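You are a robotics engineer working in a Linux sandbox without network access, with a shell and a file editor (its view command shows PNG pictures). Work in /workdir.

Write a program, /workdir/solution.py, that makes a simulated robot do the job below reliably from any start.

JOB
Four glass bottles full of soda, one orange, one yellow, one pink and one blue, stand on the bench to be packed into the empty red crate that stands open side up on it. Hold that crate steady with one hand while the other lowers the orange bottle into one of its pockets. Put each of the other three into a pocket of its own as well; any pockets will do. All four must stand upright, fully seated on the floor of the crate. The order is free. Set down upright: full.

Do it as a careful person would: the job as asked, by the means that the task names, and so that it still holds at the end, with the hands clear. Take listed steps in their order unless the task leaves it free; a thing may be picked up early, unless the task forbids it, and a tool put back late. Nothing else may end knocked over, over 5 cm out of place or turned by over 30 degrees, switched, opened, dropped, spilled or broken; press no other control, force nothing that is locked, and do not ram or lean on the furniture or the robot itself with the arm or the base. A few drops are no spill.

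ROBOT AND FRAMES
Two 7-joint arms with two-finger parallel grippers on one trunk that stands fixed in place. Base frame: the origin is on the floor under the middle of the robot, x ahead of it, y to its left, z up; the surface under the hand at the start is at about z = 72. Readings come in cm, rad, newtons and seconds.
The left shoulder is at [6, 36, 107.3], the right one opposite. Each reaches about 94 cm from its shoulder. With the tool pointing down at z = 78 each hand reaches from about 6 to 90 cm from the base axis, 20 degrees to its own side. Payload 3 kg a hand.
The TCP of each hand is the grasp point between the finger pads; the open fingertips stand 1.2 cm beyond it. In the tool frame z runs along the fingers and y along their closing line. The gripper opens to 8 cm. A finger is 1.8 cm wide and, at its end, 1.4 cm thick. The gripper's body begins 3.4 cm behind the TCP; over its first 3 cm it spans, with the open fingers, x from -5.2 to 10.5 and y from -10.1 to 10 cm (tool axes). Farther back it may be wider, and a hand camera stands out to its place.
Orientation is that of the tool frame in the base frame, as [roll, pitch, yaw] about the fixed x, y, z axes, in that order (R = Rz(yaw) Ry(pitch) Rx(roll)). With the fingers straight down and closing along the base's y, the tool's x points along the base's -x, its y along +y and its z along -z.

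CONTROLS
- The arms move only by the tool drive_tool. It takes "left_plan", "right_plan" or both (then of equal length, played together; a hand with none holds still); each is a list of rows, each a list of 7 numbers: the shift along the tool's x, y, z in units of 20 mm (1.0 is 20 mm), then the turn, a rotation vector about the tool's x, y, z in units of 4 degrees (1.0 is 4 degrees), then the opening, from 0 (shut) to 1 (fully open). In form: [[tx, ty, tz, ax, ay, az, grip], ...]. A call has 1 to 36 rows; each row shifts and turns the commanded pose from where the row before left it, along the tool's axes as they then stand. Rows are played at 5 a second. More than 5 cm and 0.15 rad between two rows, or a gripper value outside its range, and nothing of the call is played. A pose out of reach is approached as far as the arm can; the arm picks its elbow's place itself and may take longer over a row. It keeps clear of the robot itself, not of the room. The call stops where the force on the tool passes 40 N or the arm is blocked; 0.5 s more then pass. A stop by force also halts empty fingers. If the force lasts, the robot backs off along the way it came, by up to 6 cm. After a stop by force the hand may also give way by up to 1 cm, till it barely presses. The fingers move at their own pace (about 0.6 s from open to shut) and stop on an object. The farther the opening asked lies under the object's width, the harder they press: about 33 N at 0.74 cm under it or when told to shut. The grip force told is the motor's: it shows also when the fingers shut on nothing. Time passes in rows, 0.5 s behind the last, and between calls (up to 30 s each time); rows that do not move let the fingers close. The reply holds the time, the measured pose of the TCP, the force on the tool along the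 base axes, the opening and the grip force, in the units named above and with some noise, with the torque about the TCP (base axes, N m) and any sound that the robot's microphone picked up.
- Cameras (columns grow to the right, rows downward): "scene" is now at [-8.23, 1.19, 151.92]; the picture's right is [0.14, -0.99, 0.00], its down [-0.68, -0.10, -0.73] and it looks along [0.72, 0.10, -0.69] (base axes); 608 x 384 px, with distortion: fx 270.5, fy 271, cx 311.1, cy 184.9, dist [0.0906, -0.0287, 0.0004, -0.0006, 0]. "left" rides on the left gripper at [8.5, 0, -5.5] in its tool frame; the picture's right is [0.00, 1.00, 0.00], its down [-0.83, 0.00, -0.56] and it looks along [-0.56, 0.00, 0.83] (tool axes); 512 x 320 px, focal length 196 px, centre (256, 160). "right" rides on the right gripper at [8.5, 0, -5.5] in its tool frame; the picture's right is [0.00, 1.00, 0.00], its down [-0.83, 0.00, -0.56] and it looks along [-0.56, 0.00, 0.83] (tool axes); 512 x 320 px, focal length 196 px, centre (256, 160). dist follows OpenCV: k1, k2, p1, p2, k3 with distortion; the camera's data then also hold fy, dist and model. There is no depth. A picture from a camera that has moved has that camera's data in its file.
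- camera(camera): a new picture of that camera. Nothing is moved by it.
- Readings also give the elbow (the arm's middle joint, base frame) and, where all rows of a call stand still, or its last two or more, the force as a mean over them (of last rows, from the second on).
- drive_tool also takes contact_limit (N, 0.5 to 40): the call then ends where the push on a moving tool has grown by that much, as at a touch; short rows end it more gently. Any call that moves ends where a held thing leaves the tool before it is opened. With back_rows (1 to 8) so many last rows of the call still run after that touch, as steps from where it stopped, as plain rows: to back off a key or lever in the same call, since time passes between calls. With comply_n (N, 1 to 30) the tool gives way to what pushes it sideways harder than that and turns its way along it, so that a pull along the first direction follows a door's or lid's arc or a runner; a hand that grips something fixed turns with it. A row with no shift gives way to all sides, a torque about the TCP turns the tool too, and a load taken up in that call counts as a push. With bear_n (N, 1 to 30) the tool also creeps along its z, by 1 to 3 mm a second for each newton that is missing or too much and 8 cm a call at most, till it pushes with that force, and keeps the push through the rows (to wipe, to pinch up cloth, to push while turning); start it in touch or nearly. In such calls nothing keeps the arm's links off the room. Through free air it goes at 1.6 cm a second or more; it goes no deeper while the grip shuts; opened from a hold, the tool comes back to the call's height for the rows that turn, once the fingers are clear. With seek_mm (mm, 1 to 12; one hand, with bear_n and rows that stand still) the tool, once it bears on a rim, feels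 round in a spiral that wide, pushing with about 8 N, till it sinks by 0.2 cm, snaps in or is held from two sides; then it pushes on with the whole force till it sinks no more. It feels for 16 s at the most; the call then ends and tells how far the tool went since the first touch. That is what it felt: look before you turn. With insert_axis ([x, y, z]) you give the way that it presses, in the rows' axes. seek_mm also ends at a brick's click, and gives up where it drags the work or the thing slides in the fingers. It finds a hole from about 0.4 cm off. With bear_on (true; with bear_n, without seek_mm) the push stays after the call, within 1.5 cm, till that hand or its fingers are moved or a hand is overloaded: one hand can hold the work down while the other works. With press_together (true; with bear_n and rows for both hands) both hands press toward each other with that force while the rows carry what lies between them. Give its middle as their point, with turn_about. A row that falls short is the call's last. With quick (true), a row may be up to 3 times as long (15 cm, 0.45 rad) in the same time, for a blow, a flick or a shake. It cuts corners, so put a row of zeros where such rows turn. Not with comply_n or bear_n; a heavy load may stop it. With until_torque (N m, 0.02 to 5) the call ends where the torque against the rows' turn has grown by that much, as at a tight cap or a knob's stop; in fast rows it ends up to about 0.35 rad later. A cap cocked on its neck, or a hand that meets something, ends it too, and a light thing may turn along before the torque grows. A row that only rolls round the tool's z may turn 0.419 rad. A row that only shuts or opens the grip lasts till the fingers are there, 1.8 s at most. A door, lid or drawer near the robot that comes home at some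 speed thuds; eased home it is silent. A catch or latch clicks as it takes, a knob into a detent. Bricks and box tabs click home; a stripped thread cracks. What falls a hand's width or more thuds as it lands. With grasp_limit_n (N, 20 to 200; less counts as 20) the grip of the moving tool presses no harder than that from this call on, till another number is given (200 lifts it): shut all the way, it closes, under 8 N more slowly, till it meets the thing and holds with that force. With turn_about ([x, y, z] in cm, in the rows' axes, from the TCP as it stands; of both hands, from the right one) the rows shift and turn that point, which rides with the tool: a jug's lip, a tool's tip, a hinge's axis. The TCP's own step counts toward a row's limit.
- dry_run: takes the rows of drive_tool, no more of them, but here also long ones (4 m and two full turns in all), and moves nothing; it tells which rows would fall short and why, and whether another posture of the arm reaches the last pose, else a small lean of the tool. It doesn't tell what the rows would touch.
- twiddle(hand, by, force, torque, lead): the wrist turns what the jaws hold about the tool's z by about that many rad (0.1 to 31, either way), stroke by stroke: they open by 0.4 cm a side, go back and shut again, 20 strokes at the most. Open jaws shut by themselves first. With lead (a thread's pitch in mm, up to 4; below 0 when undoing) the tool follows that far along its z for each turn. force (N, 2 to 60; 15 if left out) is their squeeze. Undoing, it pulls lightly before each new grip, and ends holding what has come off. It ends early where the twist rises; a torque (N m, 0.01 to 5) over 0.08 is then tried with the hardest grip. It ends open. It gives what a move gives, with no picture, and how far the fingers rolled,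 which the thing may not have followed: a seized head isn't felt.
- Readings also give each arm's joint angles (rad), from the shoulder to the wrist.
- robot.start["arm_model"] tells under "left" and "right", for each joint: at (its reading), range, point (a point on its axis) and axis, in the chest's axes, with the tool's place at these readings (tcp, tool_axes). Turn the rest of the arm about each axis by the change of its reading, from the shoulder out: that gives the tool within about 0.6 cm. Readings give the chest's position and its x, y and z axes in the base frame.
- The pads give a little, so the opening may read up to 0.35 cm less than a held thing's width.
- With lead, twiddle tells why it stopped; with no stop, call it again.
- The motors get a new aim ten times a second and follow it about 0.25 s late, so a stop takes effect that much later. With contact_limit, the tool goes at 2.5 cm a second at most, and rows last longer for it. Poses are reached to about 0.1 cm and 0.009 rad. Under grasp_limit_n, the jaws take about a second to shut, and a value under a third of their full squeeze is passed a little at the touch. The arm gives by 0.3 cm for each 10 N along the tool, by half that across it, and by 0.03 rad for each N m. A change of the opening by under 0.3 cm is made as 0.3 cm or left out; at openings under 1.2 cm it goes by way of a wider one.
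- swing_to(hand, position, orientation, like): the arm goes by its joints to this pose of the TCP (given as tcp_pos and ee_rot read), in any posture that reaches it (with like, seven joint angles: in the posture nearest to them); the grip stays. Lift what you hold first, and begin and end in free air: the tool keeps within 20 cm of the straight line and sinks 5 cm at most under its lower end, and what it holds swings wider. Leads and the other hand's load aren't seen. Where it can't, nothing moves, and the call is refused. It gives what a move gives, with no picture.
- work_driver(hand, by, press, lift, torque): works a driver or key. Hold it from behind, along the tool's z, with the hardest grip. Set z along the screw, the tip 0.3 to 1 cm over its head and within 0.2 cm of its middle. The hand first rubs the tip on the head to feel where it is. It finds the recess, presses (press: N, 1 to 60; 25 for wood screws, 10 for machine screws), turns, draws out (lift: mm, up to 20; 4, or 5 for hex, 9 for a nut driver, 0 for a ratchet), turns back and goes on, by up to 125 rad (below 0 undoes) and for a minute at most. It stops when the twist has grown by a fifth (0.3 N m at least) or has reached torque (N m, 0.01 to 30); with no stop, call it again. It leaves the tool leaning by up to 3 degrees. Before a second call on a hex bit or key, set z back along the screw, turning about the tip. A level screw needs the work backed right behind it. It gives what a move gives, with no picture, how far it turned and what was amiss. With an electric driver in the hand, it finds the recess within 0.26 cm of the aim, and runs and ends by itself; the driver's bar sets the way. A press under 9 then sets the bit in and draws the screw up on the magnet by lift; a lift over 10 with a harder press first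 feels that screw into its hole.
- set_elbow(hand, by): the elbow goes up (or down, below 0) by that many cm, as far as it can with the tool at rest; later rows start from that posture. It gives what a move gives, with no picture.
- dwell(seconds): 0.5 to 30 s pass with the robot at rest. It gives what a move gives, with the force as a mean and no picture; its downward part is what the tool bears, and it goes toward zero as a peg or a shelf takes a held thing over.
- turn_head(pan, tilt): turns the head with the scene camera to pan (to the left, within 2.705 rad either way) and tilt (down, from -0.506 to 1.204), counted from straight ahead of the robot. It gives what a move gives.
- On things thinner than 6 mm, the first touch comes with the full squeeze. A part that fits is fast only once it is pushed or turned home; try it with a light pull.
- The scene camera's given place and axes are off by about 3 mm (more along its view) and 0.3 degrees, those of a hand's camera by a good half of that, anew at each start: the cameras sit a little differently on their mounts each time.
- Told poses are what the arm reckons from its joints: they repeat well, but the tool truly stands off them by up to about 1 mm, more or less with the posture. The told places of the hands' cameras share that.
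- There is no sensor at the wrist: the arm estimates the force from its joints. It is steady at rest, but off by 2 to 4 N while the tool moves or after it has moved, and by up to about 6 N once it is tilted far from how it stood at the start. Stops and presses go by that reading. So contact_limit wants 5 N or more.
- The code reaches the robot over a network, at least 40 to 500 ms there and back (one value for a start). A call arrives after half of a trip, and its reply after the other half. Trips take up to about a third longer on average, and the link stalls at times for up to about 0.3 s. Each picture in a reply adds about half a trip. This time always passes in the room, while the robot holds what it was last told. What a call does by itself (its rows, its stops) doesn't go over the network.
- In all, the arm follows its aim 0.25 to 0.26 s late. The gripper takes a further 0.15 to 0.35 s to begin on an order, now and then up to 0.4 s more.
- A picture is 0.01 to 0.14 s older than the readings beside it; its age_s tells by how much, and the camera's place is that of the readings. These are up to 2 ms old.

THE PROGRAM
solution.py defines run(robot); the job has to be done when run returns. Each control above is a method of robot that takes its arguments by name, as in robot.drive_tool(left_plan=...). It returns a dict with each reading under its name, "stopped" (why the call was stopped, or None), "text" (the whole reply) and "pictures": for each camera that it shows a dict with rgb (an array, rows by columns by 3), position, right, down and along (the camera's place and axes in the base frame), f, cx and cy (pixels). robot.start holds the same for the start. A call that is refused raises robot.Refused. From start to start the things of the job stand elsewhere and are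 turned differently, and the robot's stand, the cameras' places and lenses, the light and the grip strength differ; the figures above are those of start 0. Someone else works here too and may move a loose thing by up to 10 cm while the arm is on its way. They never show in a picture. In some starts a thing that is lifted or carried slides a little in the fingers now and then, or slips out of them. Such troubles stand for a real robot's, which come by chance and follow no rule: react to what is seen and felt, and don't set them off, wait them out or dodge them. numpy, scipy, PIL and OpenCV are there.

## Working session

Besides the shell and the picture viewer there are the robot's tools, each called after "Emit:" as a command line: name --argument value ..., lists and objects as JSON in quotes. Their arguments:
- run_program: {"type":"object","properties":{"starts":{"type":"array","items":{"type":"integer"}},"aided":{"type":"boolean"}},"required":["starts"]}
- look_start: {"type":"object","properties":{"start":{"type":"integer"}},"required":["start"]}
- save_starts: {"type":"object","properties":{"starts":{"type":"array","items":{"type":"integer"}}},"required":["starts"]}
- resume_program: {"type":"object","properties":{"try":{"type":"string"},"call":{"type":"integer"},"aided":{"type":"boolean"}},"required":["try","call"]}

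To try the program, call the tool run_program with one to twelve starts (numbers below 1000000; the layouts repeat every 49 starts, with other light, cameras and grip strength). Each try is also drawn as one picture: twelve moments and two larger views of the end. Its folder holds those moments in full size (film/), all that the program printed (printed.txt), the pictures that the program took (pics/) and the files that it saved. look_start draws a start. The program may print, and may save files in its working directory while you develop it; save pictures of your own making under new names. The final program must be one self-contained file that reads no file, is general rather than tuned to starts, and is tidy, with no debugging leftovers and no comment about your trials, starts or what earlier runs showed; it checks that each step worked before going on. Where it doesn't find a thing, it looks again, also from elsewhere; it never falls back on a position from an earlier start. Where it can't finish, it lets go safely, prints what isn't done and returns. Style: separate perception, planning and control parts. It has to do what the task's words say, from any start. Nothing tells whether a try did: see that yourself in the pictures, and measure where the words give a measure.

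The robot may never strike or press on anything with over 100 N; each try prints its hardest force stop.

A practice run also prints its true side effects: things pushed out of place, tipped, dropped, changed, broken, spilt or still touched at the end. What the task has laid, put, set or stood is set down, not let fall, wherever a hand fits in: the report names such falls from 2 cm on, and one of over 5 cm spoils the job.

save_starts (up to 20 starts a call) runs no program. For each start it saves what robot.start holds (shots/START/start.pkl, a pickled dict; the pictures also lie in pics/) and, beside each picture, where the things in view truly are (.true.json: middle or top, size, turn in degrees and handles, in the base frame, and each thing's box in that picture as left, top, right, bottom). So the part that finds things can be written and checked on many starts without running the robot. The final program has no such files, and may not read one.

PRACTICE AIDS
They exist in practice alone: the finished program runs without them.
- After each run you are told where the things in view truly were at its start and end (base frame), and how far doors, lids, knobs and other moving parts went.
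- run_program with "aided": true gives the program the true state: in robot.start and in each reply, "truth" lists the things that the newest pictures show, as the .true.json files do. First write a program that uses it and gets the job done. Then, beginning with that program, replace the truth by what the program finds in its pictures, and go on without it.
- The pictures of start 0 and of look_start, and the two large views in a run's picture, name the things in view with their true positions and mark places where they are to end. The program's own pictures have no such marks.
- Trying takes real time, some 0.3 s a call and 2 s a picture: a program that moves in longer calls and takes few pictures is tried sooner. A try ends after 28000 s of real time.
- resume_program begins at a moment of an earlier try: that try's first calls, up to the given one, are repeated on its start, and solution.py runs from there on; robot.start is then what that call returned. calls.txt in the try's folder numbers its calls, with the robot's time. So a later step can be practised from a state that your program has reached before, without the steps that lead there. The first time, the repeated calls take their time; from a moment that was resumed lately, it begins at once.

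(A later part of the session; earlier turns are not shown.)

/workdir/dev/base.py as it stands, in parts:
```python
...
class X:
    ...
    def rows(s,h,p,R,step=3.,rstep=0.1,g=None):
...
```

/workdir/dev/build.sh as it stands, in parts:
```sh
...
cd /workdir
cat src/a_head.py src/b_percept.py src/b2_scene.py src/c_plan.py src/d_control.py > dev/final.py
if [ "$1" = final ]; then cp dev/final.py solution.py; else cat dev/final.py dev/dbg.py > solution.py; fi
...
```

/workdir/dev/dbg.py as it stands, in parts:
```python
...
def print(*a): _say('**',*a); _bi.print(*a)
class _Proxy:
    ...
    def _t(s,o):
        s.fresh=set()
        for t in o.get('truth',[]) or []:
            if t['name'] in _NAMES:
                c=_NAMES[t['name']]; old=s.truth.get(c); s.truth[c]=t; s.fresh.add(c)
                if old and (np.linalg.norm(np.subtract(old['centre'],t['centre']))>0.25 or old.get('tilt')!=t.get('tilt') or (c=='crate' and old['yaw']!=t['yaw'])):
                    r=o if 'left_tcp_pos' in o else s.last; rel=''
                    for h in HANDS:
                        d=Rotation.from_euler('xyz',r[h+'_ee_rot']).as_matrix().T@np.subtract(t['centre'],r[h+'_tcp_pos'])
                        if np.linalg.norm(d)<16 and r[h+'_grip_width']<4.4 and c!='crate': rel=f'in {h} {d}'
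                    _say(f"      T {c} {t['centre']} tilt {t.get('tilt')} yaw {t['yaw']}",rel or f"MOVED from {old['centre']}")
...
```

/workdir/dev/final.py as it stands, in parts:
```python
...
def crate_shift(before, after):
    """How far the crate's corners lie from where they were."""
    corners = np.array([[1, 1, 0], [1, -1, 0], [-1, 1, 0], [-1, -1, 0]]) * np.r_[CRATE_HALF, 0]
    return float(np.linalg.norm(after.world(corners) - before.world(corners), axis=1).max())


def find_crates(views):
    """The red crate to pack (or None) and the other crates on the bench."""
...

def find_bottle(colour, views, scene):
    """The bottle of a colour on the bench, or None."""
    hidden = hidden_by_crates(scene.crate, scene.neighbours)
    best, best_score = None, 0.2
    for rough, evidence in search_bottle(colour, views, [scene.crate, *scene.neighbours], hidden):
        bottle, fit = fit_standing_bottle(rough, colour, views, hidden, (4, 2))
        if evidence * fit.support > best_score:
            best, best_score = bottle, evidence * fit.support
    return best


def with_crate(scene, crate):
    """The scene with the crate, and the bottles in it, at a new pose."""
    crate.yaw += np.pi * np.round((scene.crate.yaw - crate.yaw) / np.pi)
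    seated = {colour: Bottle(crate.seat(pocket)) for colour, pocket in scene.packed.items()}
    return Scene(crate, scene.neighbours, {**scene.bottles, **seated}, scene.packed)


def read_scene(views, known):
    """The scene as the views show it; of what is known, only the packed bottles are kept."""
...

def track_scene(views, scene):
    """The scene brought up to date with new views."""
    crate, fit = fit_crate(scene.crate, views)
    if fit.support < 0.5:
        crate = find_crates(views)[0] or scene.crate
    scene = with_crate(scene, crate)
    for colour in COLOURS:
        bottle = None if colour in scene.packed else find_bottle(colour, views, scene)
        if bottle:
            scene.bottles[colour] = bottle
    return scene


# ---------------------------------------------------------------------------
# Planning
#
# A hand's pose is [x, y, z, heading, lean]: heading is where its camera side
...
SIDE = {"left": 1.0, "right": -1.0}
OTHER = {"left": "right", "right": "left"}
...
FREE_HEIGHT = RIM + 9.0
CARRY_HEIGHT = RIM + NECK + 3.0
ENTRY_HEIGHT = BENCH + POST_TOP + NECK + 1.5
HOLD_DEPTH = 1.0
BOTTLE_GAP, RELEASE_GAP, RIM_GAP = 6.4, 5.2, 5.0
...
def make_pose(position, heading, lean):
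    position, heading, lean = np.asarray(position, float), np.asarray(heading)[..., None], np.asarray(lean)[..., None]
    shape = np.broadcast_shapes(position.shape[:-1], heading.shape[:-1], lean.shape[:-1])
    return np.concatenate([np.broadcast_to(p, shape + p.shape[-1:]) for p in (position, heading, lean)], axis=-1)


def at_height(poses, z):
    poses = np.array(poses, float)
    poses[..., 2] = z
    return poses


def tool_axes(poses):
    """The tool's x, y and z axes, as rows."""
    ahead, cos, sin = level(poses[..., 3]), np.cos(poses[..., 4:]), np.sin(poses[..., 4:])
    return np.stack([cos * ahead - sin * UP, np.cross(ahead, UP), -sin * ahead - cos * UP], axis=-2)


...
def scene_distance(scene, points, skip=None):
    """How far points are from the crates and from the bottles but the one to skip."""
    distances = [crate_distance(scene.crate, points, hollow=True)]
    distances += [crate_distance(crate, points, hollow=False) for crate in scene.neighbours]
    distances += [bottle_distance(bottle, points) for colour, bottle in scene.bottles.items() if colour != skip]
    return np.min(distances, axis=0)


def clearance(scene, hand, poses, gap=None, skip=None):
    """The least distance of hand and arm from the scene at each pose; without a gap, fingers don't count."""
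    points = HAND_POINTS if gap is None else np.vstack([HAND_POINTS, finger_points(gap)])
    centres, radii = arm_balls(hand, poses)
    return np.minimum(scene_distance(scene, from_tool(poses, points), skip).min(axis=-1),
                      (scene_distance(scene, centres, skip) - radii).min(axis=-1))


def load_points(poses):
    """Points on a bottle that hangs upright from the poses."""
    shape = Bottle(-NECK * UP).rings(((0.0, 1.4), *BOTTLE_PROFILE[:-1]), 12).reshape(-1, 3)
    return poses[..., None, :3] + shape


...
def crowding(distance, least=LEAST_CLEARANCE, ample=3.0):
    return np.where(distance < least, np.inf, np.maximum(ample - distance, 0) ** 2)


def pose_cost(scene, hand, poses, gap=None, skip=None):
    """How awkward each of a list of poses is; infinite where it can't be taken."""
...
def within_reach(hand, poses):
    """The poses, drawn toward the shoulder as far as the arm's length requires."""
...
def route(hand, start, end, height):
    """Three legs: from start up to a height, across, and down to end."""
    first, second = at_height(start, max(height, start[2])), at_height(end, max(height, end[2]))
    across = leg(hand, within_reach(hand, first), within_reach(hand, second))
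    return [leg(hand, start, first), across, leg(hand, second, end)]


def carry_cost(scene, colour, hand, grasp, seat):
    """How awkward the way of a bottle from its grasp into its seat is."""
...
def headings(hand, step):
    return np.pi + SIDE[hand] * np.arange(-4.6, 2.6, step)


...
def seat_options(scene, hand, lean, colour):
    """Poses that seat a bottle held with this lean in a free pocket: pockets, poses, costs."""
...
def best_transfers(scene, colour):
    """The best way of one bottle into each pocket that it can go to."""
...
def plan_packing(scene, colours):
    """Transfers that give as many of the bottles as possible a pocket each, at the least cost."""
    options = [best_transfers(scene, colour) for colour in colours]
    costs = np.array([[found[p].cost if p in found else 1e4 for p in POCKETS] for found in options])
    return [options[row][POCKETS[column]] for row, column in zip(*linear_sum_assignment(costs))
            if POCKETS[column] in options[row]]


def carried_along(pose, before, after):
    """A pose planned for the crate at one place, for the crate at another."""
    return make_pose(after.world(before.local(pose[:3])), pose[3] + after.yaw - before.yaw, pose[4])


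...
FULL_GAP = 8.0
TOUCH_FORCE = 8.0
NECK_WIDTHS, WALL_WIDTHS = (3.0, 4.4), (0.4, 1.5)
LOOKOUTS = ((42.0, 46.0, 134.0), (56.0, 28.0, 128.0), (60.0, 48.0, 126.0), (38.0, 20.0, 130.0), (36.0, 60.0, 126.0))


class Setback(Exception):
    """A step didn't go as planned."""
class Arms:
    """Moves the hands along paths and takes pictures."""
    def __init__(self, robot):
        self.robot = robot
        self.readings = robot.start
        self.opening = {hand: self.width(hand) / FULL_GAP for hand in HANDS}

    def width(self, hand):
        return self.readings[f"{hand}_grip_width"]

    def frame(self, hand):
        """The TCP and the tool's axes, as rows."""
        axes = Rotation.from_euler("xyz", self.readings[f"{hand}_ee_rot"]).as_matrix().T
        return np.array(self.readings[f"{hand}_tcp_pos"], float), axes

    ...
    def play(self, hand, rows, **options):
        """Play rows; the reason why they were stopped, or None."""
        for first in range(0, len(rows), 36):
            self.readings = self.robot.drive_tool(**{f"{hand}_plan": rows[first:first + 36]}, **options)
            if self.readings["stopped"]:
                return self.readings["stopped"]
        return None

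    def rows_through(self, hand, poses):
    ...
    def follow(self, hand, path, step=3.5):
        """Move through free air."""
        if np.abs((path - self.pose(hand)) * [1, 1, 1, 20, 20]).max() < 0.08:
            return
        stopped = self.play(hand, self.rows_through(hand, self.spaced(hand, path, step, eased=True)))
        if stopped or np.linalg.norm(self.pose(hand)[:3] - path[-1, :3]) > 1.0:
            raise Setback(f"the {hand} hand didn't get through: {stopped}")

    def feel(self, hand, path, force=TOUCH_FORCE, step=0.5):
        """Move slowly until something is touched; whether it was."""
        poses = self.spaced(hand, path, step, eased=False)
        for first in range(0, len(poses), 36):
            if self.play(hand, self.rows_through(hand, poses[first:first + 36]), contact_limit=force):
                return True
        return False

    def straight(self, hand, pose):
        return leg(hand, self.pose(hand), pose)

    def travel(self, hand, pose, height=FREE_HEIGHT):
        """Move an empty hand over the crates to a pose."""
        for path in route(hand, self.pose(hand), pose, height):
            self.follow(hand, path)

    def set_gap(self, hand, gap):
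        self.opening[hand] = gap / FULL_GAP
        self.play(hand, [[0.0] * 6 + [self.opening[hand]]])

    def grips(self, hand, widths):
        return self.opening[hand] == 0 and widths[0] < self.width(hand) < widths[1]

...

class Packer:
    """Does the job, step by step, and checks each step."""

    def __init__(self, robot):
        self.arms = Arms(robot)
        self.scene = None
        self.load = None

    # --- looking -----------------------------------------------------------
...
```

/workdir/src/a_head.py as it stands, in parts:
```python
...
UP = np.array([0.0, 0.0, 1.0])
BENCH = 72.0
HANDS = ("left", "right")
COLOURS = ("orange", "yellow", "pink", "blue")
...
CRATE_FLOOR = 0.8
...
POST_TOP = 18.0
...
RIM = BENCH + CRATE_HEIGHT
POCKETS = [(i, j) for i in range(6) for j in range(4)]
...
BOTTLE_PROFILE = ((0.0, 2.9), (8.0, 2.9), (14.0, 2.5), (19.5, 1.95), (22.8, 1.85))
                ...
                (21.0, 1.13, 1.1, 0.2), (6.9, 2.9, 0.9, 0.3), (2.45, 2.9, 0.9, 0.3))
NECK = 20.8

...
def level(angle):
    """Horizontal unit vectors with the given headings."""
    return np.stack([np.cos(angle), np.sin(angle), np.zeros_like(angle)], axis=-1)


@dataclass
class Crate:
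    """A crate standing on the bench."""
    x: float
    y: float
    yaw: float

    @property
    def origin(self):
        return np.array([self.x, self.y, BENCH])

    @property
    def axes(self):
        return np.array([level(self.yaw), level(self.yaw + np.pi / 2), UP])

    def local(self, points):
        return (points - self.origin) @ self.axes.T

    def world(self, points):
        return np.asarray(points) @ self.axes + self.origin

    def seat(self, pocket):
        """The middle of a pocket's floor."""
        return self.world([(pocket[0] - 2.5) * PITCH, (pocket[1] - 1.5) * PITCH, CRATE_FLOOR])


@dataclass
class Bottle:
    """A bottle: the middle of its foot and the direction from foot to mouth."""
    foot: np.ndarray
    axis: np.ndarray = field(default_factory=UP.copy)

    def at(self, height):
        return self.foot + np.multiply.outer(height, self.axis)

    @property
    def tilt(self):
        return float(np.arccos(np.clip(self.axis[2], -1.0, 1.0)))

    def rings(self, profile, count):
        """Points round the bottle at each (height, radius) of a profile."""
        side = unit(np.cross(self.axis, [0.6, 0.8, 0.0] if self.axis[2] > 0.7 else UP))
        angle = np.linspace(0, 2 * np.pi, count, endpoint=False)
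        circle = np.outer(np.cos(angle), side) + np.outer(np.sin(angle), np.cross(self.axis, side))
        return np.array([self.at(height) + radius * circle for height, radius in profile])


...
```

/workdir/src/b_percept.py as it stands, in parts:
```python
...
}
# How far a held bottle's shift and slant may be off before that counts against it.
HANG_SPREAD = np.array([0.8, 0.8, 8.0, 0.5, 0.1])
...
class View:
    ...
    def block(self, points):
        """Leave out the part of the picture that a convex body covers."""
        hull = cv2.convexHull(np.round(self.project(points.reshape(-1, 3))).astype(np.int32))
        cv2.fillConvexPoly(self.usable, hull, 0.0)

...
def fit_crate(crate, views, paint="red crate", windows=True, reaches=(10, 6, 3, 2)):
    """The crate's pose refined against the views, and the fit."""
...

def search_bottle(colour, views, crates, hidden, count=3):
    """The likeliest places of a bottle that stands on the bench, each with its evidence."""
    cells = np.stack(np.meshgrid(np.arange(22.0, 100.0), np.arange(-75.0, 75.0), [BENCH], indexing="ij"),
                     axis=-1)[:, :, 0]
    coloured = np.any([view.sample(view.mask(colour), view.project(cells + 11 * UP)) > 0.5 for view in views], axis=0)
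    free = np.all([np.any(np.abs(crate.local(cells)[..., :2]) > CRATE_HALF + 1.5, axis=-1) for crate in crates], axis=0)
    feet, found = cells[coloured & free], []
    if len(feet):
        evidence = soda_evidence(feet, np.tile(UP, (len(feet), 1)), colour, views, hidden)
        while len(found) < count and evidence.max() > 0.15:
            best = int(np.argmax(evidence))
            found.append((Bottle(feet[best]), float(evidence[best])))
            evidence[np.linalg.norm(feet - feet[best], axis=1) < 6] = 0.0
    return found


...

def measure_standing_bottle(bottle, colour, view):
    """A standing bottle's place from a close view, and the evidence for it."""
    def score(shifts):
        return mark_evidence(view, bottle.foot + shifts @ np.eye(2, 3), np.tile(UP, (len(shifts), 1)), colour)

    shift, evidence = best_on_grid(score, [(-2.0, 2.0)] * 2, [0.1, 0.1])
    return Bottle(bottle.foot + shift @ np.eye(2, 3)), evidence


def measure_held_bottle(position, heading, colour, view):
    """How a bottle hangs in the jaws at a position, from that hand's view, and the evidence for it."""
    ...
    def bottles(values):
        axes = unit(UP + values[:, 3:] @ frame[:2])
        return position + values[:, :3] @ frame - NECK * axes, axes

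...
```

```bash
cd /workdir && cp -r src src_v1 && python3 - <<'EOF'
p='src/a_head.py'; s=open(p).read()
s=s.replace('NECK = 20.8','NECK = 20.5')
open(p,'w').write(s)

p='src/b_percept.py'; s=open(p).read()
a=s.index('def search_bottle('); b=s.index('    coloured = np.any(')
s=s[:a]+'''def search_bottle(colour, views, crates, hidden, near=None, count=3):
    """The likeliest places of a bottle that stands on the bench, each with its evidence."""
    cells = np.stack(np.meshgrid(np.arange(22.0, 104.0), np.arange(-75.0, 75.0), [BENCH], indexing="ij"),
                     axis=-1)[:, :, 0]
'''+s[b:]
s=s.replace('''    feet, found = cells[coloured & free], []
''','''    if near:
        free &= np.linalg.norm(cells - near.foot, axis=-1) < FARTHEST_MOVE
    feet, found = cells[coloured & free], []
''')
s=s.replace('''def measure_standing_bottle(bottle, colour, view):''','''def measure_standing_bottle(bottle, colour, view, reach):''')
s=s.replace('[(-2.0, 2.0)] * 2','[(-reach, reach)] * 2')
s=s.replace('''# How far a held''','''FARTHEST_MOVE = 13.0
# How far a held''')
open(p,'w').write(s)

p='src/b2_scene.py'; s=open(p).read()
s=s.replace('''def find_bottle(colour, views, scene):
    """The bottle of a colour on the bench, or None."""''','''def find_bottle(colour, views, scene, near=None):
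    """The bottle of a colour on the bench, or None."""''')
s=s.replace('[scene.crate, *scene.neighbours], hidden):','[scene.crate, *scene.neighbours], hidden, near):')
a=s.index('def track_scene')
s=s[:a]+'''def track_scene(views, scene):
    """The scene brought up to date with new views, and the names of the things that have moved."""
    crate, fit = fit_crate(scene.crate, views)
    if fit.support < 0.55:
        crate = find_crates(views)[0] or scene.crate
    tracked = with_crate(scene, crate)
    moved = ["crate"] if crate_shift(scene.crate, crate) > 1.2 else []
    for colour, before in scene.bottles.items():
        bottle = None if colour in scene.packed else find_bottle(colour, views, tracked, near=before)
        if bottle and np.linalg.norm(bottle.foot - before.foot) > 1.6:
            tracked.bottles[colour] = bottle
            moved.append(f"{colour} bottle")
    return tracked, moved


'''
open(p,'w').write(s)

p='src/c_plan.py'; s=open(p).read()
a=s.index('def carried_along')
s=s[:a]+'''def plan_held(scene, transfer, pose, taken):
    """The transfer of a bottle that is already in the hand, planned anew from a pose; or None."""
    options = sorted(zip(*seat_options(scene, transfer.hand, pose[4], transfer.colour)),
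                     key=lambda option: option[2] + 5 * (option[0] in taken) + 0.15 * abs(option[1][3] - pose[3]))
    for pocket, seat, _ in options[:40]:
        if np.isfinite(carry_cost(scene, transfer.colour, transfer.hand, pose, seat)):
            return transfer._replace(pocket=pocket, seat=seat)
    return None


def plan_set_down(scene, colour, hand, pose, spots):
    """The best pose that stands a held bottle on one of some spots of the bench, or None."""
    poses = make_pose(np.array(spots)[:, None] + NECK * UP, headings(hand, 0.1), pose[4]).reshape(-1, 5)
    room = scene_distance(scene, load_points(poses), colour).min(axis=1)
    costs = pose_cost(scene, hand, poses, RELEASE_GAP, colour) + crowding(room, 1.0) + 0.15 * np.abs(poses[:, 3] - pose[3])
    return poses[np.argmin(costs)] if np.isfinite(costs.min()) else None


'''+s[a:]
open(p,'w').write(s)

p='src/d_control.py'; s=open(p).read()
s=s.replace('self.opening = {hand: self.width(hand) / FULL_GAP for hand in HANDS}','self.opening = {hand: min(self.width(hand) / FULL_GAP, 1.0) for hand in HANDS}')
s=s.replace('''            self.readings = self.robot.drive_tool(**{f"{hand}_plan": rows[first:first + 36]}, **options)
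''','''            try:
                self.readings = self.robot.drive_tool(**{f"{hand}_plan": rows[first:first + 36]}, **options)
            except self.robot.Refused as refusal:
                raise Setback(f"a move of the {hand} hand was refused: {refusal}") from refusal
''')
a=s.index('class Packer:')
s=s[:a]+'''@dataclass
class Load:
    """A bottle in a hand: the point of its axis that was gripped, and the bottle, both in the tool frame."""
    colour: str
    hand: str
    gripped: np.ndarray
    bottle: Bottle


class Packer:
    """Does the job, step by step, and checks each step."""

    def __init__(self, robot):
        self.arms = Arms(robot)
        self.scene = None
        self.load = None
        self.plan = []
        self.vacated = []
        self.setbacks = dict.fromkeys(COLOURS, 0)

    # --- looking -----------------------------------------------------------

    def look_around(self):
        views = [self.arms.view(camera) for camera in ("scene", *HANDS)]
        for view in views if self.load else ():
            view.block(self.held_bottle().rings([(z, r + 0.5) for z, r in BOTTLE_PROFILE], 12))
        return views

    def go_to_lookout(self, hand, index=0):
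        x, y, z = LOOKOUTS[index]
        self.arms.rise(hand)
        self.arms.follow(hand, self.arms.straight(hand, make_pose([x, y * SIDE[hand], z], np.pi, -0.12)))

    def survey(self, views=()):
        """Find the crate and all the bottles, from more and more places until all are found."""
        views, scene = list(views), None
        for index in range(len(LOOKOUTS)):
            for hand in HANDS:
                self.go_to_lookout(hand, index)
            views += self.look_around()
            scene = read_scene(views, self.scene) if index > 0 else None
            if scene and len(scene.bottles) == len(COLOURS):
                break
        if not scene:
            raise Setback("the empty red crate wasn't found")
        self.scene, self.plan = scene, []

    def notice_moves(self):
        """Look at the bench again; the names of the things that are no longer where they were."""
        self.scene, moved = track_scene(self.look_around(), self.scene)
        return moved

    def check_unmoved(self):
        moved = self.notice_moves()
        if moved:
            raise Setback(f"the {moved[0]} isn't where it was")

    def measure_bottle(self, hand, colour, reach):
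        """Measure a standing bottle with the hand's own camera; whether it showed clearly."""
        bottle, evidence = measure_standing_bottle(self.scene.bottles[colour], colour, self.arms.view(hand), reach)
        if evidence > CLEAR_EVIDENCE:
            self.scene.bottles[colour] = bottle
        return evidence > CLEAR_EVIDENCE

    def measure_crate(self, views):
        crate, fit = fit_crate(self.scene.crate, views, reaches=(8, 4, 2))
        if fit.support < 0.45 or crate_shift(self.scene.crate, crate) > 1.5:
            raise Setback("the crate isn't where it was")
        self.scene = with_crate(self.scene, crate)

    def held_bottle(self):
        position, axes = self.arms.frame(self.load.hand)
        return Bottle(position + self.load.bottle.foot @ axes, self.load.bottle.axis @ axes)

    def check_load(self):
        if not self.arms.grips(self.load.hand, NECK_WIDTHS):
            raise Setback(f"the {self.load.colour} bottle left the jaws")

    def measure_load(self):
        """Measure how the bottle hangs in the jaws; gives the hand's view with the bottle left out."""
        self.check_load()
        load, view = self.load, self.arms.view(self.load.hand)
        position, axes = self.arms.frame(load.hand)
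        heading = self.arms.pose(load.hand)[3]
        bottle, evidence = measure_held_bottle(position + load.gripped @ axes, heading, load.colour, view)
        if evidence > CLEAR_EVIDENCE:
            load.bottle = Bottle(axes @ (bottle.foot - position), axes @ bottle.axis)
        view.block(self.held_bottle().rings([(z, r + 0.4) for z, r in BOTTLE_PROFILE], 12))
        return view

    # --- holding the crate -------------------------------------------------

    def hold_crate(self, hand, pose):
        arms, planned = self.arms, self.scene.crate
        arms.set_gap(hand, RIM_GAP)
        arms.travel(hand, within_reach(hand, at_height(pose, FREE_HEIGHT)))
        self.check_unmoved()
        pose = carried_along(pose, planned, self.scene.crate)
        arms.follow(hand, arms.straight(hand, at_height(pose, RIM + 3.5)))
        if arms.feel(hand, arms.straight(hand, pose)):
            raise Setback("the hand met something on its way to the rim")
        self.measure_crate([arms.view("scene"), arms.view(hand)])
        arms.set_gap(hand, 0.0)
        self.check_hold(hand)

    def check_hold(self, hand):
        if not self.arms.grips(hand, WALL_WIDTHS):
            raise Setback("the jaws don't hold the crate's rim")

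    # --- moving a bottle ---------------------------------------------------

    def grasp(self, hand, colour, planned):
        arms = self.arms

        def target(rise=0.0):
            pose = make_pose(self.scene.bottles[colour].at(NECK), *planned[3:])
            if clearance(self.scene, hand, pose, BOTTLE_GAP, colour) < 0.1:
                raise Setback(f"there is no room for the hand at the {colour} bottle")
            return within_reach(hand, at_height(pose, pose[2] + rise))

        self.measure_bottle(hand, colour, 2.0)
        arms.follow(hand, arms.straight(hand, target(FREE_HEIGHT - BENCH - NECK)))
        for rise, step, reach in ((5.5, 1.0, 2.0), (0.0, 0.5, 1.0)):
            if arms.feel(hand, arms.straight(hand, target(rise)), step=step):
                raise Setback(f"the hand met something on its way to the {colour} bottle")
            if not self.measure_bottle(hand, colour, reach):
                raise Setback(f"the {colour} bottle isn't under the hand")
            arms.follow(hand, arms.straight(hand, target(rise)))
        arms.set_gap(hand, 0.0)
        if not arms.grips(hand, NECK_WIDTHS):
            raise Setback(f"the jaws didn't close on the {colour} bottle")
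        (position, axes), bottle = arms.frame(hand), self.scene.bottles[colour]
        gripped = axes @ (bottle.at(NECK) - position) * [1, 0, 1]
        self.load = Load(colour, hand, gripped, Bottle(gripped - NECK * axes @ UP, axes @ UP))
        self.vacated.append(self.scene.bottles.pop(colour).foot)

    def pose_for(self, foot, heading):
        """The pose that has the held bottle upright, with its foot at a point."""
        held = self.load.bottle
        pose = make_pose(np.zeros(3), heading, np.arctan2(-held.axis[0], -held.axis[2]))
        pose[:3] = foot - held.foot @ tool_axes(pose)
        return pose

    def carry(self, transfer):
        """Bring the held bottle over its pocket, inside the crate; gives the transfer as it then stands."""
        arms, hand = self.arms, transfer.hand
        arms.rise(hand, CARRY_HEIGHT)
        self.measure_load()
        planned = self.scene.crate
        if self.notice_moves():
            transfer = plan_held(self.scene, transfer, arms.pose(hand), [other.pocket for other in self.plan])
            self.plan = []
            if not transfer:
                raise Setback("no pocket can be reached with this grasp")
        else:
            transfer = transfer._replace(seat=carried_along(transfer.seat, planned, self.scene.crate))
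        arms.follow(hand, route(hand, arms.pose(hand), transfer.seat, CARRY_HEIGHT)[1], step=2.5)

        def entry():
            return self.pose_for(self.scene.crate.seat(transfer.pocket) + ENTRY_RISE * UP, transfer.seat[3])

        views = [self.measure_load()]
        self.measure_crate(views)
        arms.follow(hand, arms.straight(hand, entry()), step=2.0)
        self.measure_crate([*views, self.measure_load()])
        arms.follow(hand, arms.straight(hand, entry()))
        return transfer

    def lower_onto(self, foot, heading):
        """Lower the held bottle toward a point until it bears; whether it then stands at that height."""
        arms, hand = self.arms, self.load.hand
        touched = (arms.feel(hand, arms.straight(hand, self.pose_for(foot + 1.5 * UP, heading)))
                   or arms.feel(hand, arms.straight(hand, self.pose_for(foot - 1.5 * UP, heading)), step=0.2))
        self.measure_load()
        return touched and self.held_bottle().foot[2] < foot[2] + 0.9

    def insert(self, transfer):
        """Lower the held bottle into its pocket, trying around the pocket's middle where it catches."""
        arms, hand, crate = self.arms, transfer.hand, self.scene.crate
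        around = [r * level(a) for r in (0.55, 1.0) for a in np.radians([0, 180, 90, 270, 45, 225, 135, 315])]
        for offset in [np.zeros(3), np.zeros(3), *around]:
            foot = crate.seat(transfer.pocket) + offset @ crate.axes
            arms.follow(hand, arms.straight(hand, at_height(self.pose_for(foot, transfer.seat[3]), arms.pose(hand)[2])))
            if self.lower_onto(foot, transfer.seat[3]):
                return
            arms.follow(hand, arms.straight(hand, at_height(arms.pose(hand), arms.pose(hand)[2] + 1.5)))
        raise Setback(f"the {transfer.colour} bottle doesn't go into its pocket")

    def let_go(self, hand):
        """Open the jaws and draw the hand up clear."""
        if self.arms.opening[hand] == 0:
            self.arms.set_gap(hand, RELEASE_GAP)
        if self.load and self.load.hand == hand:
            self.load = None
        self.arms.rise(hand)

    def put_back(self):
        """Stand the held bottle on the bench again, where a bottle stood before."""
        arms, hand = self.arms, self.load.hand
        arms.rise(hand, CARRY_HEIGHT)
        self.measure_load()
        self.notice_moves()
        pose = plan_set_down(self.scene, self.load.colour, hand, arms.pose(hand), self.vacated)
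        if pose is None:
            raise Setback("no free place for the bottle was found")
        foot = pose[:3] - NECK * UP
        arms.travel(hand, self.pose_for(foot + 4 * UP, pose[3]), CARRY_HEIGHT)
        if not self.lower_onto(foot, pose[3]):
            raise Setback("the bottle didn't come to stand on the bench")
        self.let_go(hand)

    def pack(self, transfer):
        arms, hand, colour = self.arms, transfer.hand, transfer.colour
        self.go_to_lookout(OTHER[hand])
        arms.set_gap(hand, BOTTLE_GAP)
        arms.travel(hand, within_reach(hand, at_height(transfer.grasp, FREE_HEIGHT)))
        self.check_unmoved()
        if transfer.hold is not None:
            self.hold_crate(OTHER[hand], transfer.hold)
        self.grasp(hand, colour, transfer.grasp)
        transfer = self.carry(transfer)
        if transfer.hold is not None:
            self.check_hold(OTHER[hand])
        self.insert(transfer)
        self.scene.packed[colour] = transfer.pocket
        self.scene = with_crate(self.scene, self.scene.crate)
        self.let_go(hand)
        self.measure_bottle(hand, colour, 0.6)
        if transfer.hold is not None:
            self.go_to_lookout(hand)
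            self.let_go(OTHER[hand])
        print(f"The {colour} bottle stands in pocket {transfer.pocket}.")

    def clear_hands(self):
        """Set down what is held, let go and lift both hands."""
        if self.load and self.arms.grips(self.load.hand, NECK_WIDTHS):
            self.put_back()
        for hand in HANDS:
            self.let_go(hand)

    def next_transfer(self):
        if not self.plan:
            waiting = [colour for colour in COLOURS if colour in self.scene.bottles and colour not in self.scene.packed]
            self.plan = sorted(plan_packing(self.scene, waiting), key=lambda t: self.setbacks[t.colour] // 2)
        return self.plan.pop(0) if self.plan else None

    def pack_all(self):
        views = [self.arms.view(camera, picture) for camera, picture in self.arms.readings["pictures"].items()]
        for _ in range(ROUNDS):
            transfer = None
            try:
                self.clear_hands()
                self.survey(views)
                while transfer := self.next_transfer():
                    self.pack(transfer)
                break
            except Setback as setback:
                print(f"Setback: {setback}.")
                if transfer:
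                    self.setbacks[transfer.colour] += 1
            views = []
        for hand in HANDS:
            self.go_to_lookout(hand)


def run(robot):
    Packer(robot).pack_all()
'''
s=s.replace('''    def set_gap(self''','''    def rise(self, hand, height=FREE_HEIGHT):
        """Move straight up to a height, unless the hand is there already."""
        if self.pose(hand)[2] < height - 0.5:
            self.follow(hand, self.straight(hand, at_height(self.pose(hand), height)), step=2.5)

    def set_gap(self''')
s=s.replace('''TOUCH_FORCE = 8.0
''','''TOUCH_FORCE = 8.0
CLEAR_EVIDENCE = 1.15
ROUNDS = 8
''')
open(p,'w').write(s)
p='src/c_plan.py'; s=open(p).read()
s=s.replace('''ENTRY_HEIGHT = BENCH + POST_TOP + NECK + 1.5
''','''ENTRY_RISE = POST_TOP - CRATE_FLOOR + 1.5
ENTRY_HEIGHT = BENCH + CRATE_FLOOR + ENTRY_RISE + NECK
''')
s=s.replace('''    options = [best_transfers(scene, colour) for colour in colours]
    costs = np.array([[found[p].cost if p in found else 1e4 for p in POCKETS] for found in options])
''','''    options = [best_transfers(scene, colour) for colour in colours]
    costs = np.array([[found[p].cost if p in found else 1e4 for p in POCKETS] for found in options])
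    costs = costs.reshape(-1, len(POCKETS))
''')
open(p,'w').write(s)
EOF
sed -i "s/for h in HANDS:\$/for h in HANDS:/" dev/dbg.py; dev/build.sh; python3 -m pyflakes dev/final.py 2>&1 | head
```

```text
1353 solution.py
python3.13: No module named pyflakes
```

Emit:
run_program --starts '[1,6,7,8,9,10,11,12]' --aided true

```text
start 1: the program ran to its end; ended at 395 s after 200 calls; force stops 0; side effects: none; picture: runs/008_start1/film.png
truly, at the start (base frame, cm): spare crate middle [69.0, -2.0, 89.5], turned -90.0 degrees; full orange soda middle [55.8, 24.4, 83.4], turned -172.0 degrees; full lemon soda middle [62.3, 40.7, 83.4], turned -93.0 degrees; full rose soda middle [53.7, -30.5, 83.4], turned 109.0 degrees; full blueberry soda middle [86.0, -32.1, 83.4], turned -173.0 degrees
truly, at the end (base frame, cm): spare crate middle [69.0, -2.0, 89.5], turned -90.0 degrees; full orange soda middle [65.4, 1.8, 84.2], turned 159.0 degrees; full lemon soda middle [72.3, 1.1, 84.2], turned -103.0 degrees; full rose soda middle [72.5, -5.8, 84.2], turned 110.0 degrees; full blueberry soda middle [65.6, -5.5, 84.2], turned -117.0 degrees
truly, parts that move: marble slides from 0 (shut) to 53 (open) mm: 53 at the start, 53 to 53 on the way, 53 at the end
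Setback: the yellow bottle isn't where it was.
Setback: the yellow bottle isn't where it was.
The yellow bottle stands in pocket (2, 2).
The pink bottle stands in pocket (3, 2).
The blue bottle stands in pocket (3, 1).
The orange bottle stands in pocket (2, 1).

start 6: the program ran to its end; ended at 309 s after 149 calls; force stops 0; side effects: none; picture: runs/008_start6/film.png
truly, at the start (base frame, cm): spare crate middle [55.6, -5.8, 89.5], turned -10.0 degrees; full orange soda middle [53.4, 36.7, 83.4], turned -96.0 degrees; full lemon soda middle [84.1, 40.1, 83.4], turned -107.0 degrees; full rose soda middle [43.2, -33.0, 83.4], turned -179.0 degrees; full blueberry soda middle [57.8, -43.5, 83.4], turned -117.0 degrees
truly, at the end (base frame, cm): spare crate middle [55.6, -5.8, 89.5], turned -10.0 degrees; full orange soda middle [46.0, -0.3, 84.2], turned -93.0 degrees; full lemon soda middle [51.7, -8.4, 84.2], turned -106.0 degrees; full rose soda middle [59.6, -3.4, 84.2], turned -173.0 degrees; full blueberry soda middle [53.0, -1.7, 84.2], turned -108.0 degrees
truly, parts that move: marble slides from 0 (shut) to 53 (open) mm: 53 at the start, 53 to 53 on the way, 53 at the end
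The orange bottle stands in pocket (1, 2).
The yellow bottle stands in pocket (2, 1).
The pink bottle stands in pocket (3, 2).
The blue bottle stands in pocket (2, 2).

start 7: the program ran to its end; ended at 408 s after 185 calls; force stops 0; side effects: none; picture: runs/008_start7/film.png
truly, at the start (base frame, cm): spare crate middle [59.0, 3.0, 89.5], turned -90.0 degrees; full orange soda middle [38.9, 15.6, 83.4], turned 130.0 degrees; full lemon soda middle [59.0, 33.0, 83.4], turned -90.0 degrees; full rose soda middle [41.4, -31.6, 83.4], turned -70.0 degrees; full blueberry soda middle [50.1, -38.5, 83.4], turned 174.0 degrees; marble middle [38.9, 15.6, 92.3], slid to 5.3 (shut 0.0, open 5.3); marble middle [41.4, -31.6, 92.3], slid to 5.3 (shut 0.0, open 5.3)
truly, at the end (base frame, cm): spare crate middle [59.0, 3.0, 89.5], turned -90.0 degrees; full orange soda middle [55.5, 13.2, 84.2], turned -86.0 degrees; full lemon soda middle [62.2, -7.1, 84.2], turned -45.0 degrees; full rose soda middle [62.5, -0.5, 84.2], turned -63.0 degrees; full blueberry soda middle [62.2, 6.5, 84.2], turned -180.0 degrees
truly, parts that move: marble slides from 0 (shut) to 53 (open) mm: 53 at the start, 53 to 53 on the way, 53 at the end
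The orange bottle stands in pocket (1, 1).
The yellow bottle stands in pocket (4, 2).
The pink bottle stands in pocket (3, 2).
The blue bottle stands in pocket (2, 2).

start 8: the program ran to its end; ended at 359 s after 166 calls; force stops 0; side effects: none; picture: runs/008_start8/film.png
truly, at the start (base frame, cm): spare crate middle [68.3, -4.6, 89.5], turned 90.0 degrees; full orange soda middle [49.7, 27.6, 83.4], turned -88.0 degrees; full lemon soda middle [76.0, 31.7, 83.4], turned -67.0 degrees; full rose soda middle [48.1, -53.2, 83.4], turned 87.0 degrees; full blueberry soda middle [64.4, -53.0, 83.4], turned 71.0 degrees
truly, at the end (base frame, cm): spare crate middle [68.3, -4.6, 89.5], turned 90.0 degrees; full orange soda middle [65.0, 5.9, 84.2], turned -83.0 degrees; full lemon soda middle [71.6, -1.4, 84.2], turned -73.0 degrees; full rose soda middle [64.7, -8.2, 84.2], turned 81.0 degrees; full blueberry soda middle [71.5, -8.0, 84.2], turned 72.0 degrees
truly, parts that move: marble slides from 0 (shut) to 53 (open) mm: 53 at the start, 53 to 53 on the way, 53 at the end
The orange bottle stands in pocket (1, 1).
The yellow bottle stands in pocket (2, 2).
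The pink bottle stands in pocket (3, 1).
The blue bottle stands in pocket (3, 2).

start 9: the program ran to its end; ended at 307 s after 150 calls; force stops 0; side effects: none; picture: runs/008_start9/film.png
truly, at the start (base frame, cm): spare crate middle [56.3, -11.8, 89.5], turned -179.0 degrees; full orange soda middle [52.8, 10.5, 83.4], turned -106.0 degrees; full lemon soda middle [65.9, 25.2, 83.4], turned -173.0 degrees; full rose soda middle [59.5, -34.1, 83.4], turned -110.0 degrees; full blueberry soda middle [43.1, -41.4, 83.4], turned 96.0 degrees; marble middle [52.8, 10.5, 92.3], slid to 5.3 (shut 0.0, open 5.3)
truly, at the end (base frame, cm): spare crate middle [56.3, -11.9, 89.5], turned -179.0 degrees; full orange soda middle [66.3, -8.4, 84.2], turned 26.0 degrees; full lemon soda middle [53.2, -15.6, 84.2], turned -172.0 degrees; full rose soda middle [59.8, -8.7, 84.2], turned -110.0 degrees; full blueberry soda middle [52.9, -8.8, 84.2], turned 95.0 degrees
truly, parts that move: marble slides from 0 (shut) to 53 (open) mm: 53 at the start, 53 to 53 on the way, 53 at the end
The orange bottle stands in pocket (4, 2).
The yellow bottle stands in pocket (2, 1).
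The pink bottle stands in pocket (3, 2).
The blue bottle stands in pocket (2, 2).

start 10: the program ran to its end; ended at 312 s after 153 calls; force stops 0; side effects: none; picture: runs/008_start10/film.png
truly, at the start (base frame, cm): spare crate middle [58.5, -1.9, 89.5], turned -72.0 degrees; full orange soda middle [53.0, 28.0, 83.4], turned -90.0 degrees; full lemon soda middle [52.4, 39.2, 83.4], turned 153.0 degrees; full rose soda middle [56.0, -46.0, 83.4], turned -179.0 degrees; full blueberry soda middle [65.8, -47.8, 83.4], turned -34.0 degrees
truly, at the end (base frame, cm): spare crate middle [58.5, -2.0, 89.5], turned -72.0 degrees; full orange soda middle [60.6, 2.0, 84.2], turned -55.0 degrees; full lemon soda middle [51.9, 6.5, 84.2], turned 159.0 degrees; full rose soda middle [62.6, -4.4, 84.2], turned -165.0 degrees; full blueberry soda middle [56.3, -6.4, 84.2], turned -29.0 degrees
truly, parts that move: marble slides from 0 (shut) to 53 (open) mm: 53 at the start, 53 to 53 on the way, 53 at the end
The orange bottle stands in pocket (2, 2).
The yellow bottle stands in pocket (1, 1).
The pink bottle stands in pocket (3, 2).
The blue bottle stands in pocket (3, 1).

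start 11: the program ran to its end; ended at 301 s after 153 calls; force stops 0; side effects: none; picture: runs/008_start11/film.png
truly, at the start (base frame, cm): spare crate middle [64.0, 8.0, 89.5], turned -90.0 degrees; full orange soda middle [53.7, 42.9, 83.4], turned 4.0 degrees; full lemon soda middle [79.3, 34.2, 83.4], turned -92.0 degrees; full rose soda middle [53.0, -33.0, 83.4], turned 70.0 degrees; full blueberry soda middle [60.1, -44.4, 83.4], turned 1.0 degrees
truly, at the end (base frame, cm): spare crate middle [64.0, 8.0, 89.5], turned -90.0 degrees; full orange soda middle [67.2, 11.7, 84.2], turned 14.0 degrees; full lemon soda middle [60.3, 11.2, 84.2], turned -141.0 degrees; full rose soda middle [67.2, 4.6, 84.2], turned 73.0 degrees; full blueberry soda middle [60.6, 4.6, 84.2], turned 45.0 degrees
truly, parts that move: marble slides from 0 (shut) to 53 (open) mm: 53 at the start, 53 to 53 on the way, 53 at the end
The orange bottle stands in pocket (2, 2).
The yellow bottle stands in pocket (2, 1).
The pink bottle stands in pocket (3, 2).
The blue bottle stands in pocket (3, 1).

start 12: the program ran to its end; ended at 328 s after 169 calls; force stops 0; side effects: none; picture: runs/008_start12/film.png
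truly, at the start (base frame, cm): spare crate middle [64.0, -2.0, 89.5], turned -90.0 degrees; full orange soda middle [44.2, 23.7, 83.4], turned -7.0 degrees; full lemon soda middle [64.0, 28.0, 83.4], turned -90.0 degrees; full rose soda middle [53.8, -51.2, 83.4], turned 45.0 degrees; full blueberry soda middle [64.0, -33.0, 83.4], turned -90.0 degrees
truly, at the end (base frame, cm): spare crate middle [63.9, -2.1, 89.5], turned -90.0 degrees; full orange soda middle [67.0, 1.1, 84.2], turned -23.0 degrees; full lemon soda middle [60.6, -12.3, 84.2], turned -128.0 degrees; full rose soda middle [60.5, -5.8, 84.2], turned 44.0 degrees; full blueberry soda middle [60.2, 1.4, 84.2], turned -51.0 degrees
truly, parts that move: marble slides from 0 (shut) to 53 (open) mm: 53 at the start, 53 to 53 on the way, 53 at the end
The orange bottle stands in pocket (2, 2).
Setback: the yellow bottle isn't where it was.
The yellow bottle stands in pocket (4, 1).
The pink bottle stands in pocket (3, 1).
The blue bottle stands in pocket (2, 1).
```

```bash
cd /workdir && cat > dev/sum.py <<'EOF'
import re,sys,glob,numpy as np
for d in sorted(glob.glob(f'/workdir/runs/{sys.argv[1]}*'),key=lambda s:int(s.split('start')[-1])):
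    try: L=open(d+'/dbg.txt').read().split('\n')
    except Exception: print(d,'no log'); continue
    print('==',d.split('/')[-1],end=' ')
    ws=[float(re.search(r' w([\d.]+)',l)[1]) for l in L if re.match(r'\s+#',l) and ('carry' in l or 'lower_onto' in l)]
    ev=[float(re.search(r'ev (-?[\d.]+)',l)[1]) for l in L if 'measure_held' in l]
    sup=[float(re.search(r'sup ([\d.]+)',l)[1]) for l in L if 'fit_crate' in l]
    print('minw',min(ws,default=0),'min held ev',min(ev,default=0),'min crate sup',min(sup,default=0),'catches',sum('stopped' in l and 'lower_onto' in l and float(re.search(r', ([\d.]+)\] F',l)[1])>96 for l in L))
    for i,l in enumerate(L):
        m=re.search(r'T (\w+) \[(.*?)\].*MOVED from \[(.*?)\]',l)
        if m:
            a,b=(np.array(eval(x)) for x in m.groups()[1:])
            if np.linalg.norm(a-b)>0.8 and not (abs(a[2]-84.2)<0.15 and b[2]>84.3): print(i,l.strip()[:150])
        elif 'Setback' in l or 'Traceback' in l or ('stopped' in l and 'lower_onto' not in l) or 'sound' in l or 'heard' in l or "n't" in l: print(i,l.strip()[:200])
EOF
python3 dev/sum.py 008; grep -n "find_bottle yellow\|Setback\|plan_packing" runs/008_start1/dbg.txt runs/008_start12/dbg.txt | cut -c10-190; grep -c . runs/008_start7/dbg.txt
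```

```text
== 008_start1 minw 3.36 min held ev 1.32 min crate sup 0.58 catches 4
19 ** Setback: the yellow bottle isn't where it was.
38 ** Setback: the yellow bottle isn't where it was.
== 008_start6 minw 3.37 min held ev 1.03 min crate sup 0.58 catches 0
== 008_start7 minw 3.4 min held ev 1.15 min crate sup 0.85 catches 4
== 008_start8 minw 3.49 min held ev 0.89 min crate sup 0.58 catches 4
== 008_start9 minw 3.51 min held ev 1.28 min crate sup 0.68 catches 0
== 008_start10 minw 3.35 min held ev 1.28 min crate sup 0.69 catches 0
== 008_start11 minw 3.47 min held ev 1.12 min crate sup 0.65 catches 0
== 008_start12 minw 3.37 min held ev 1.27 min crate sup 0.65 catches 1
75 ** Setback: the yellow bottle isn't where it was.
start1/dbg.txt:7:   >10 find_bottle yellow [62.28 40.5  72.  ] [0. 0. 1.] err [-0.02 -0.2   0.  ] ttilt 0 [0.4s]
start1/dbg.txt:10:   >10 plan_packing |orange left c13.3 (2, 1) h88>52 l18 |yellow left c2.5 (2, 2) h220>217 l6 |pink right c2.7 (3, 2) h220>217 l6 |blue right c6.0 (3, 1) h77>135 l
start1/dbg.txt:17:   >17 find_bottle yellow [59.2  38.43 72.  ] [0. 0. 1.] err [-3.1  -2.27  0.  ] ttilt 0 [0.1s]
start1/dbg.txt:20:** Setback: the yellow bottle isn't where it was.
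start1/dbg.txt:27:   >27 find_bottle yellow [62.31 40.51 72.  ] [0. 0. 1.] err [ 0.01 -0.19  0.  ] ttilt 0 [0.2s]
start1/dbg.txt:30:   >27 plan_packing |orange left c13.2 (2, 1) h88>52 l18 |yellow left c2.5 (2, 2) h214>210 l6 |pink right c2.7 (3, 2) h220>217 l6 |blue right c5.9 (3, 1) h77>135 l
start1/dbg.txt:36:   >33 find_bottle yellow [59.26 38.41 72.  ] [0. 0. 1.] err [-3.04 -2.29  0.  ] ttilt 0 [0.1s]
start1/dbg.txt:39:** Setback: the yellow bottle isn't where it was.
start1/dbg.txt:46:   >43 find_bottle yellow [62.24 40.48 72.  ] [0. 0. 1.] err [-0.06 -0.22  0.  ] ttilt 0 [0.1s]
start1/dbg.txt:49:   >43 plan_packing |orange left c13.4 (2, 1) h88>52 l18 |yellow left c2.5 (2, 2) h214>210 l6 |pink right c2.7 (3, 2) h220>217 l6 |blue right c6.0 (3, 1) h77>135 l
start1/dbg.txt:56:   >50 find_bottle yellow [62.39 40.67 72.  ] [0. 0. 1.] err [ 0.09 -0.03  0.  ] ttilt 0 (stale) [0.1s]
start1/dbg.txt:257:   >198 plan_packing none [0.0s]
start12/dbg.txt:7:   >10 find_bottle yellow [63.76 27.4  72.  ] [0. 0. 1.] err [-0.24 -0.6   0.  ] ttilt 0 [0.3s]
start12/dbg.txt:10:   >10 plan_packing |orange left c3.1 (2, 2) h186>172 l6 |yellow left c2.9 (4, 1) h83>45 l6 |pink right c1.7 (3, 2) h180>180 l0 |blue right c2.6 (1, 2) h266>225 l
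start12/dbg.txt:17:   >17 find_bottle yellow [64.15 27.54 72.  ] [0. 0. 1.] err [ 0.15 -0.46  0.  ] ttilt 0 [0.2s]
start12/dbg.txt:24:   >22 find_bottle yellow [64.15 27.93 72.  ] [0. 0. 1.] err [ 0.15 -0.07  0.  ] ttilt 0 [0.1s]
start12/dbg.txt:43:   >40 find_bottle yellow [62.07 26.4  72.  ] [0. 0. 1.] err [-1.93 -1.6   0.  ] ttilt 0 [0.1s]
start12/dbg.txt:68:   >54 plan_packing |yellow left c3.3 (4, 1) h88>45 l6 |pink right c2.4 (3, 1) h220>225 l-6 |blue right c2.9 (2, 1) h295>352 l6 [12.9s]
start12/dbg.txt:73:   >60 find_bottle yellow [63.92 28.23 72.  ] [0. 0. 1.] err [-0.08  0.23  0.  ] ttilt 0 [0.1s]
start12/dbg.txt:76:** Setback: the yellow bottle isn't where it was.
start12/dbg.txt:81:   >69 find_bottle yellow [64.47 27.41 72.  ] [0. 0. 1.] err [ 0.47 -0.59  0.  ] ttilt 0 [0.1s]
start12/dbg.txt:84:   >69 plan_packing |yellow left c2.8 (4, 1) h83>45 l6 |pink right c2.4 (3, 1) h220>225 l-6 |blue right c2.9 (2, 1) h295>337 l6 [6.3s]
start12/dbg.txt:90:   >76 find_bottle yellow [64.27 28.4  72.  ] [0. 0. 1.] err [0.27 0.4  0.  ] ttilt 0 [0.1s]
start12/dbg.txt:217:   >168 plan_packing none [0.0s]
243
```

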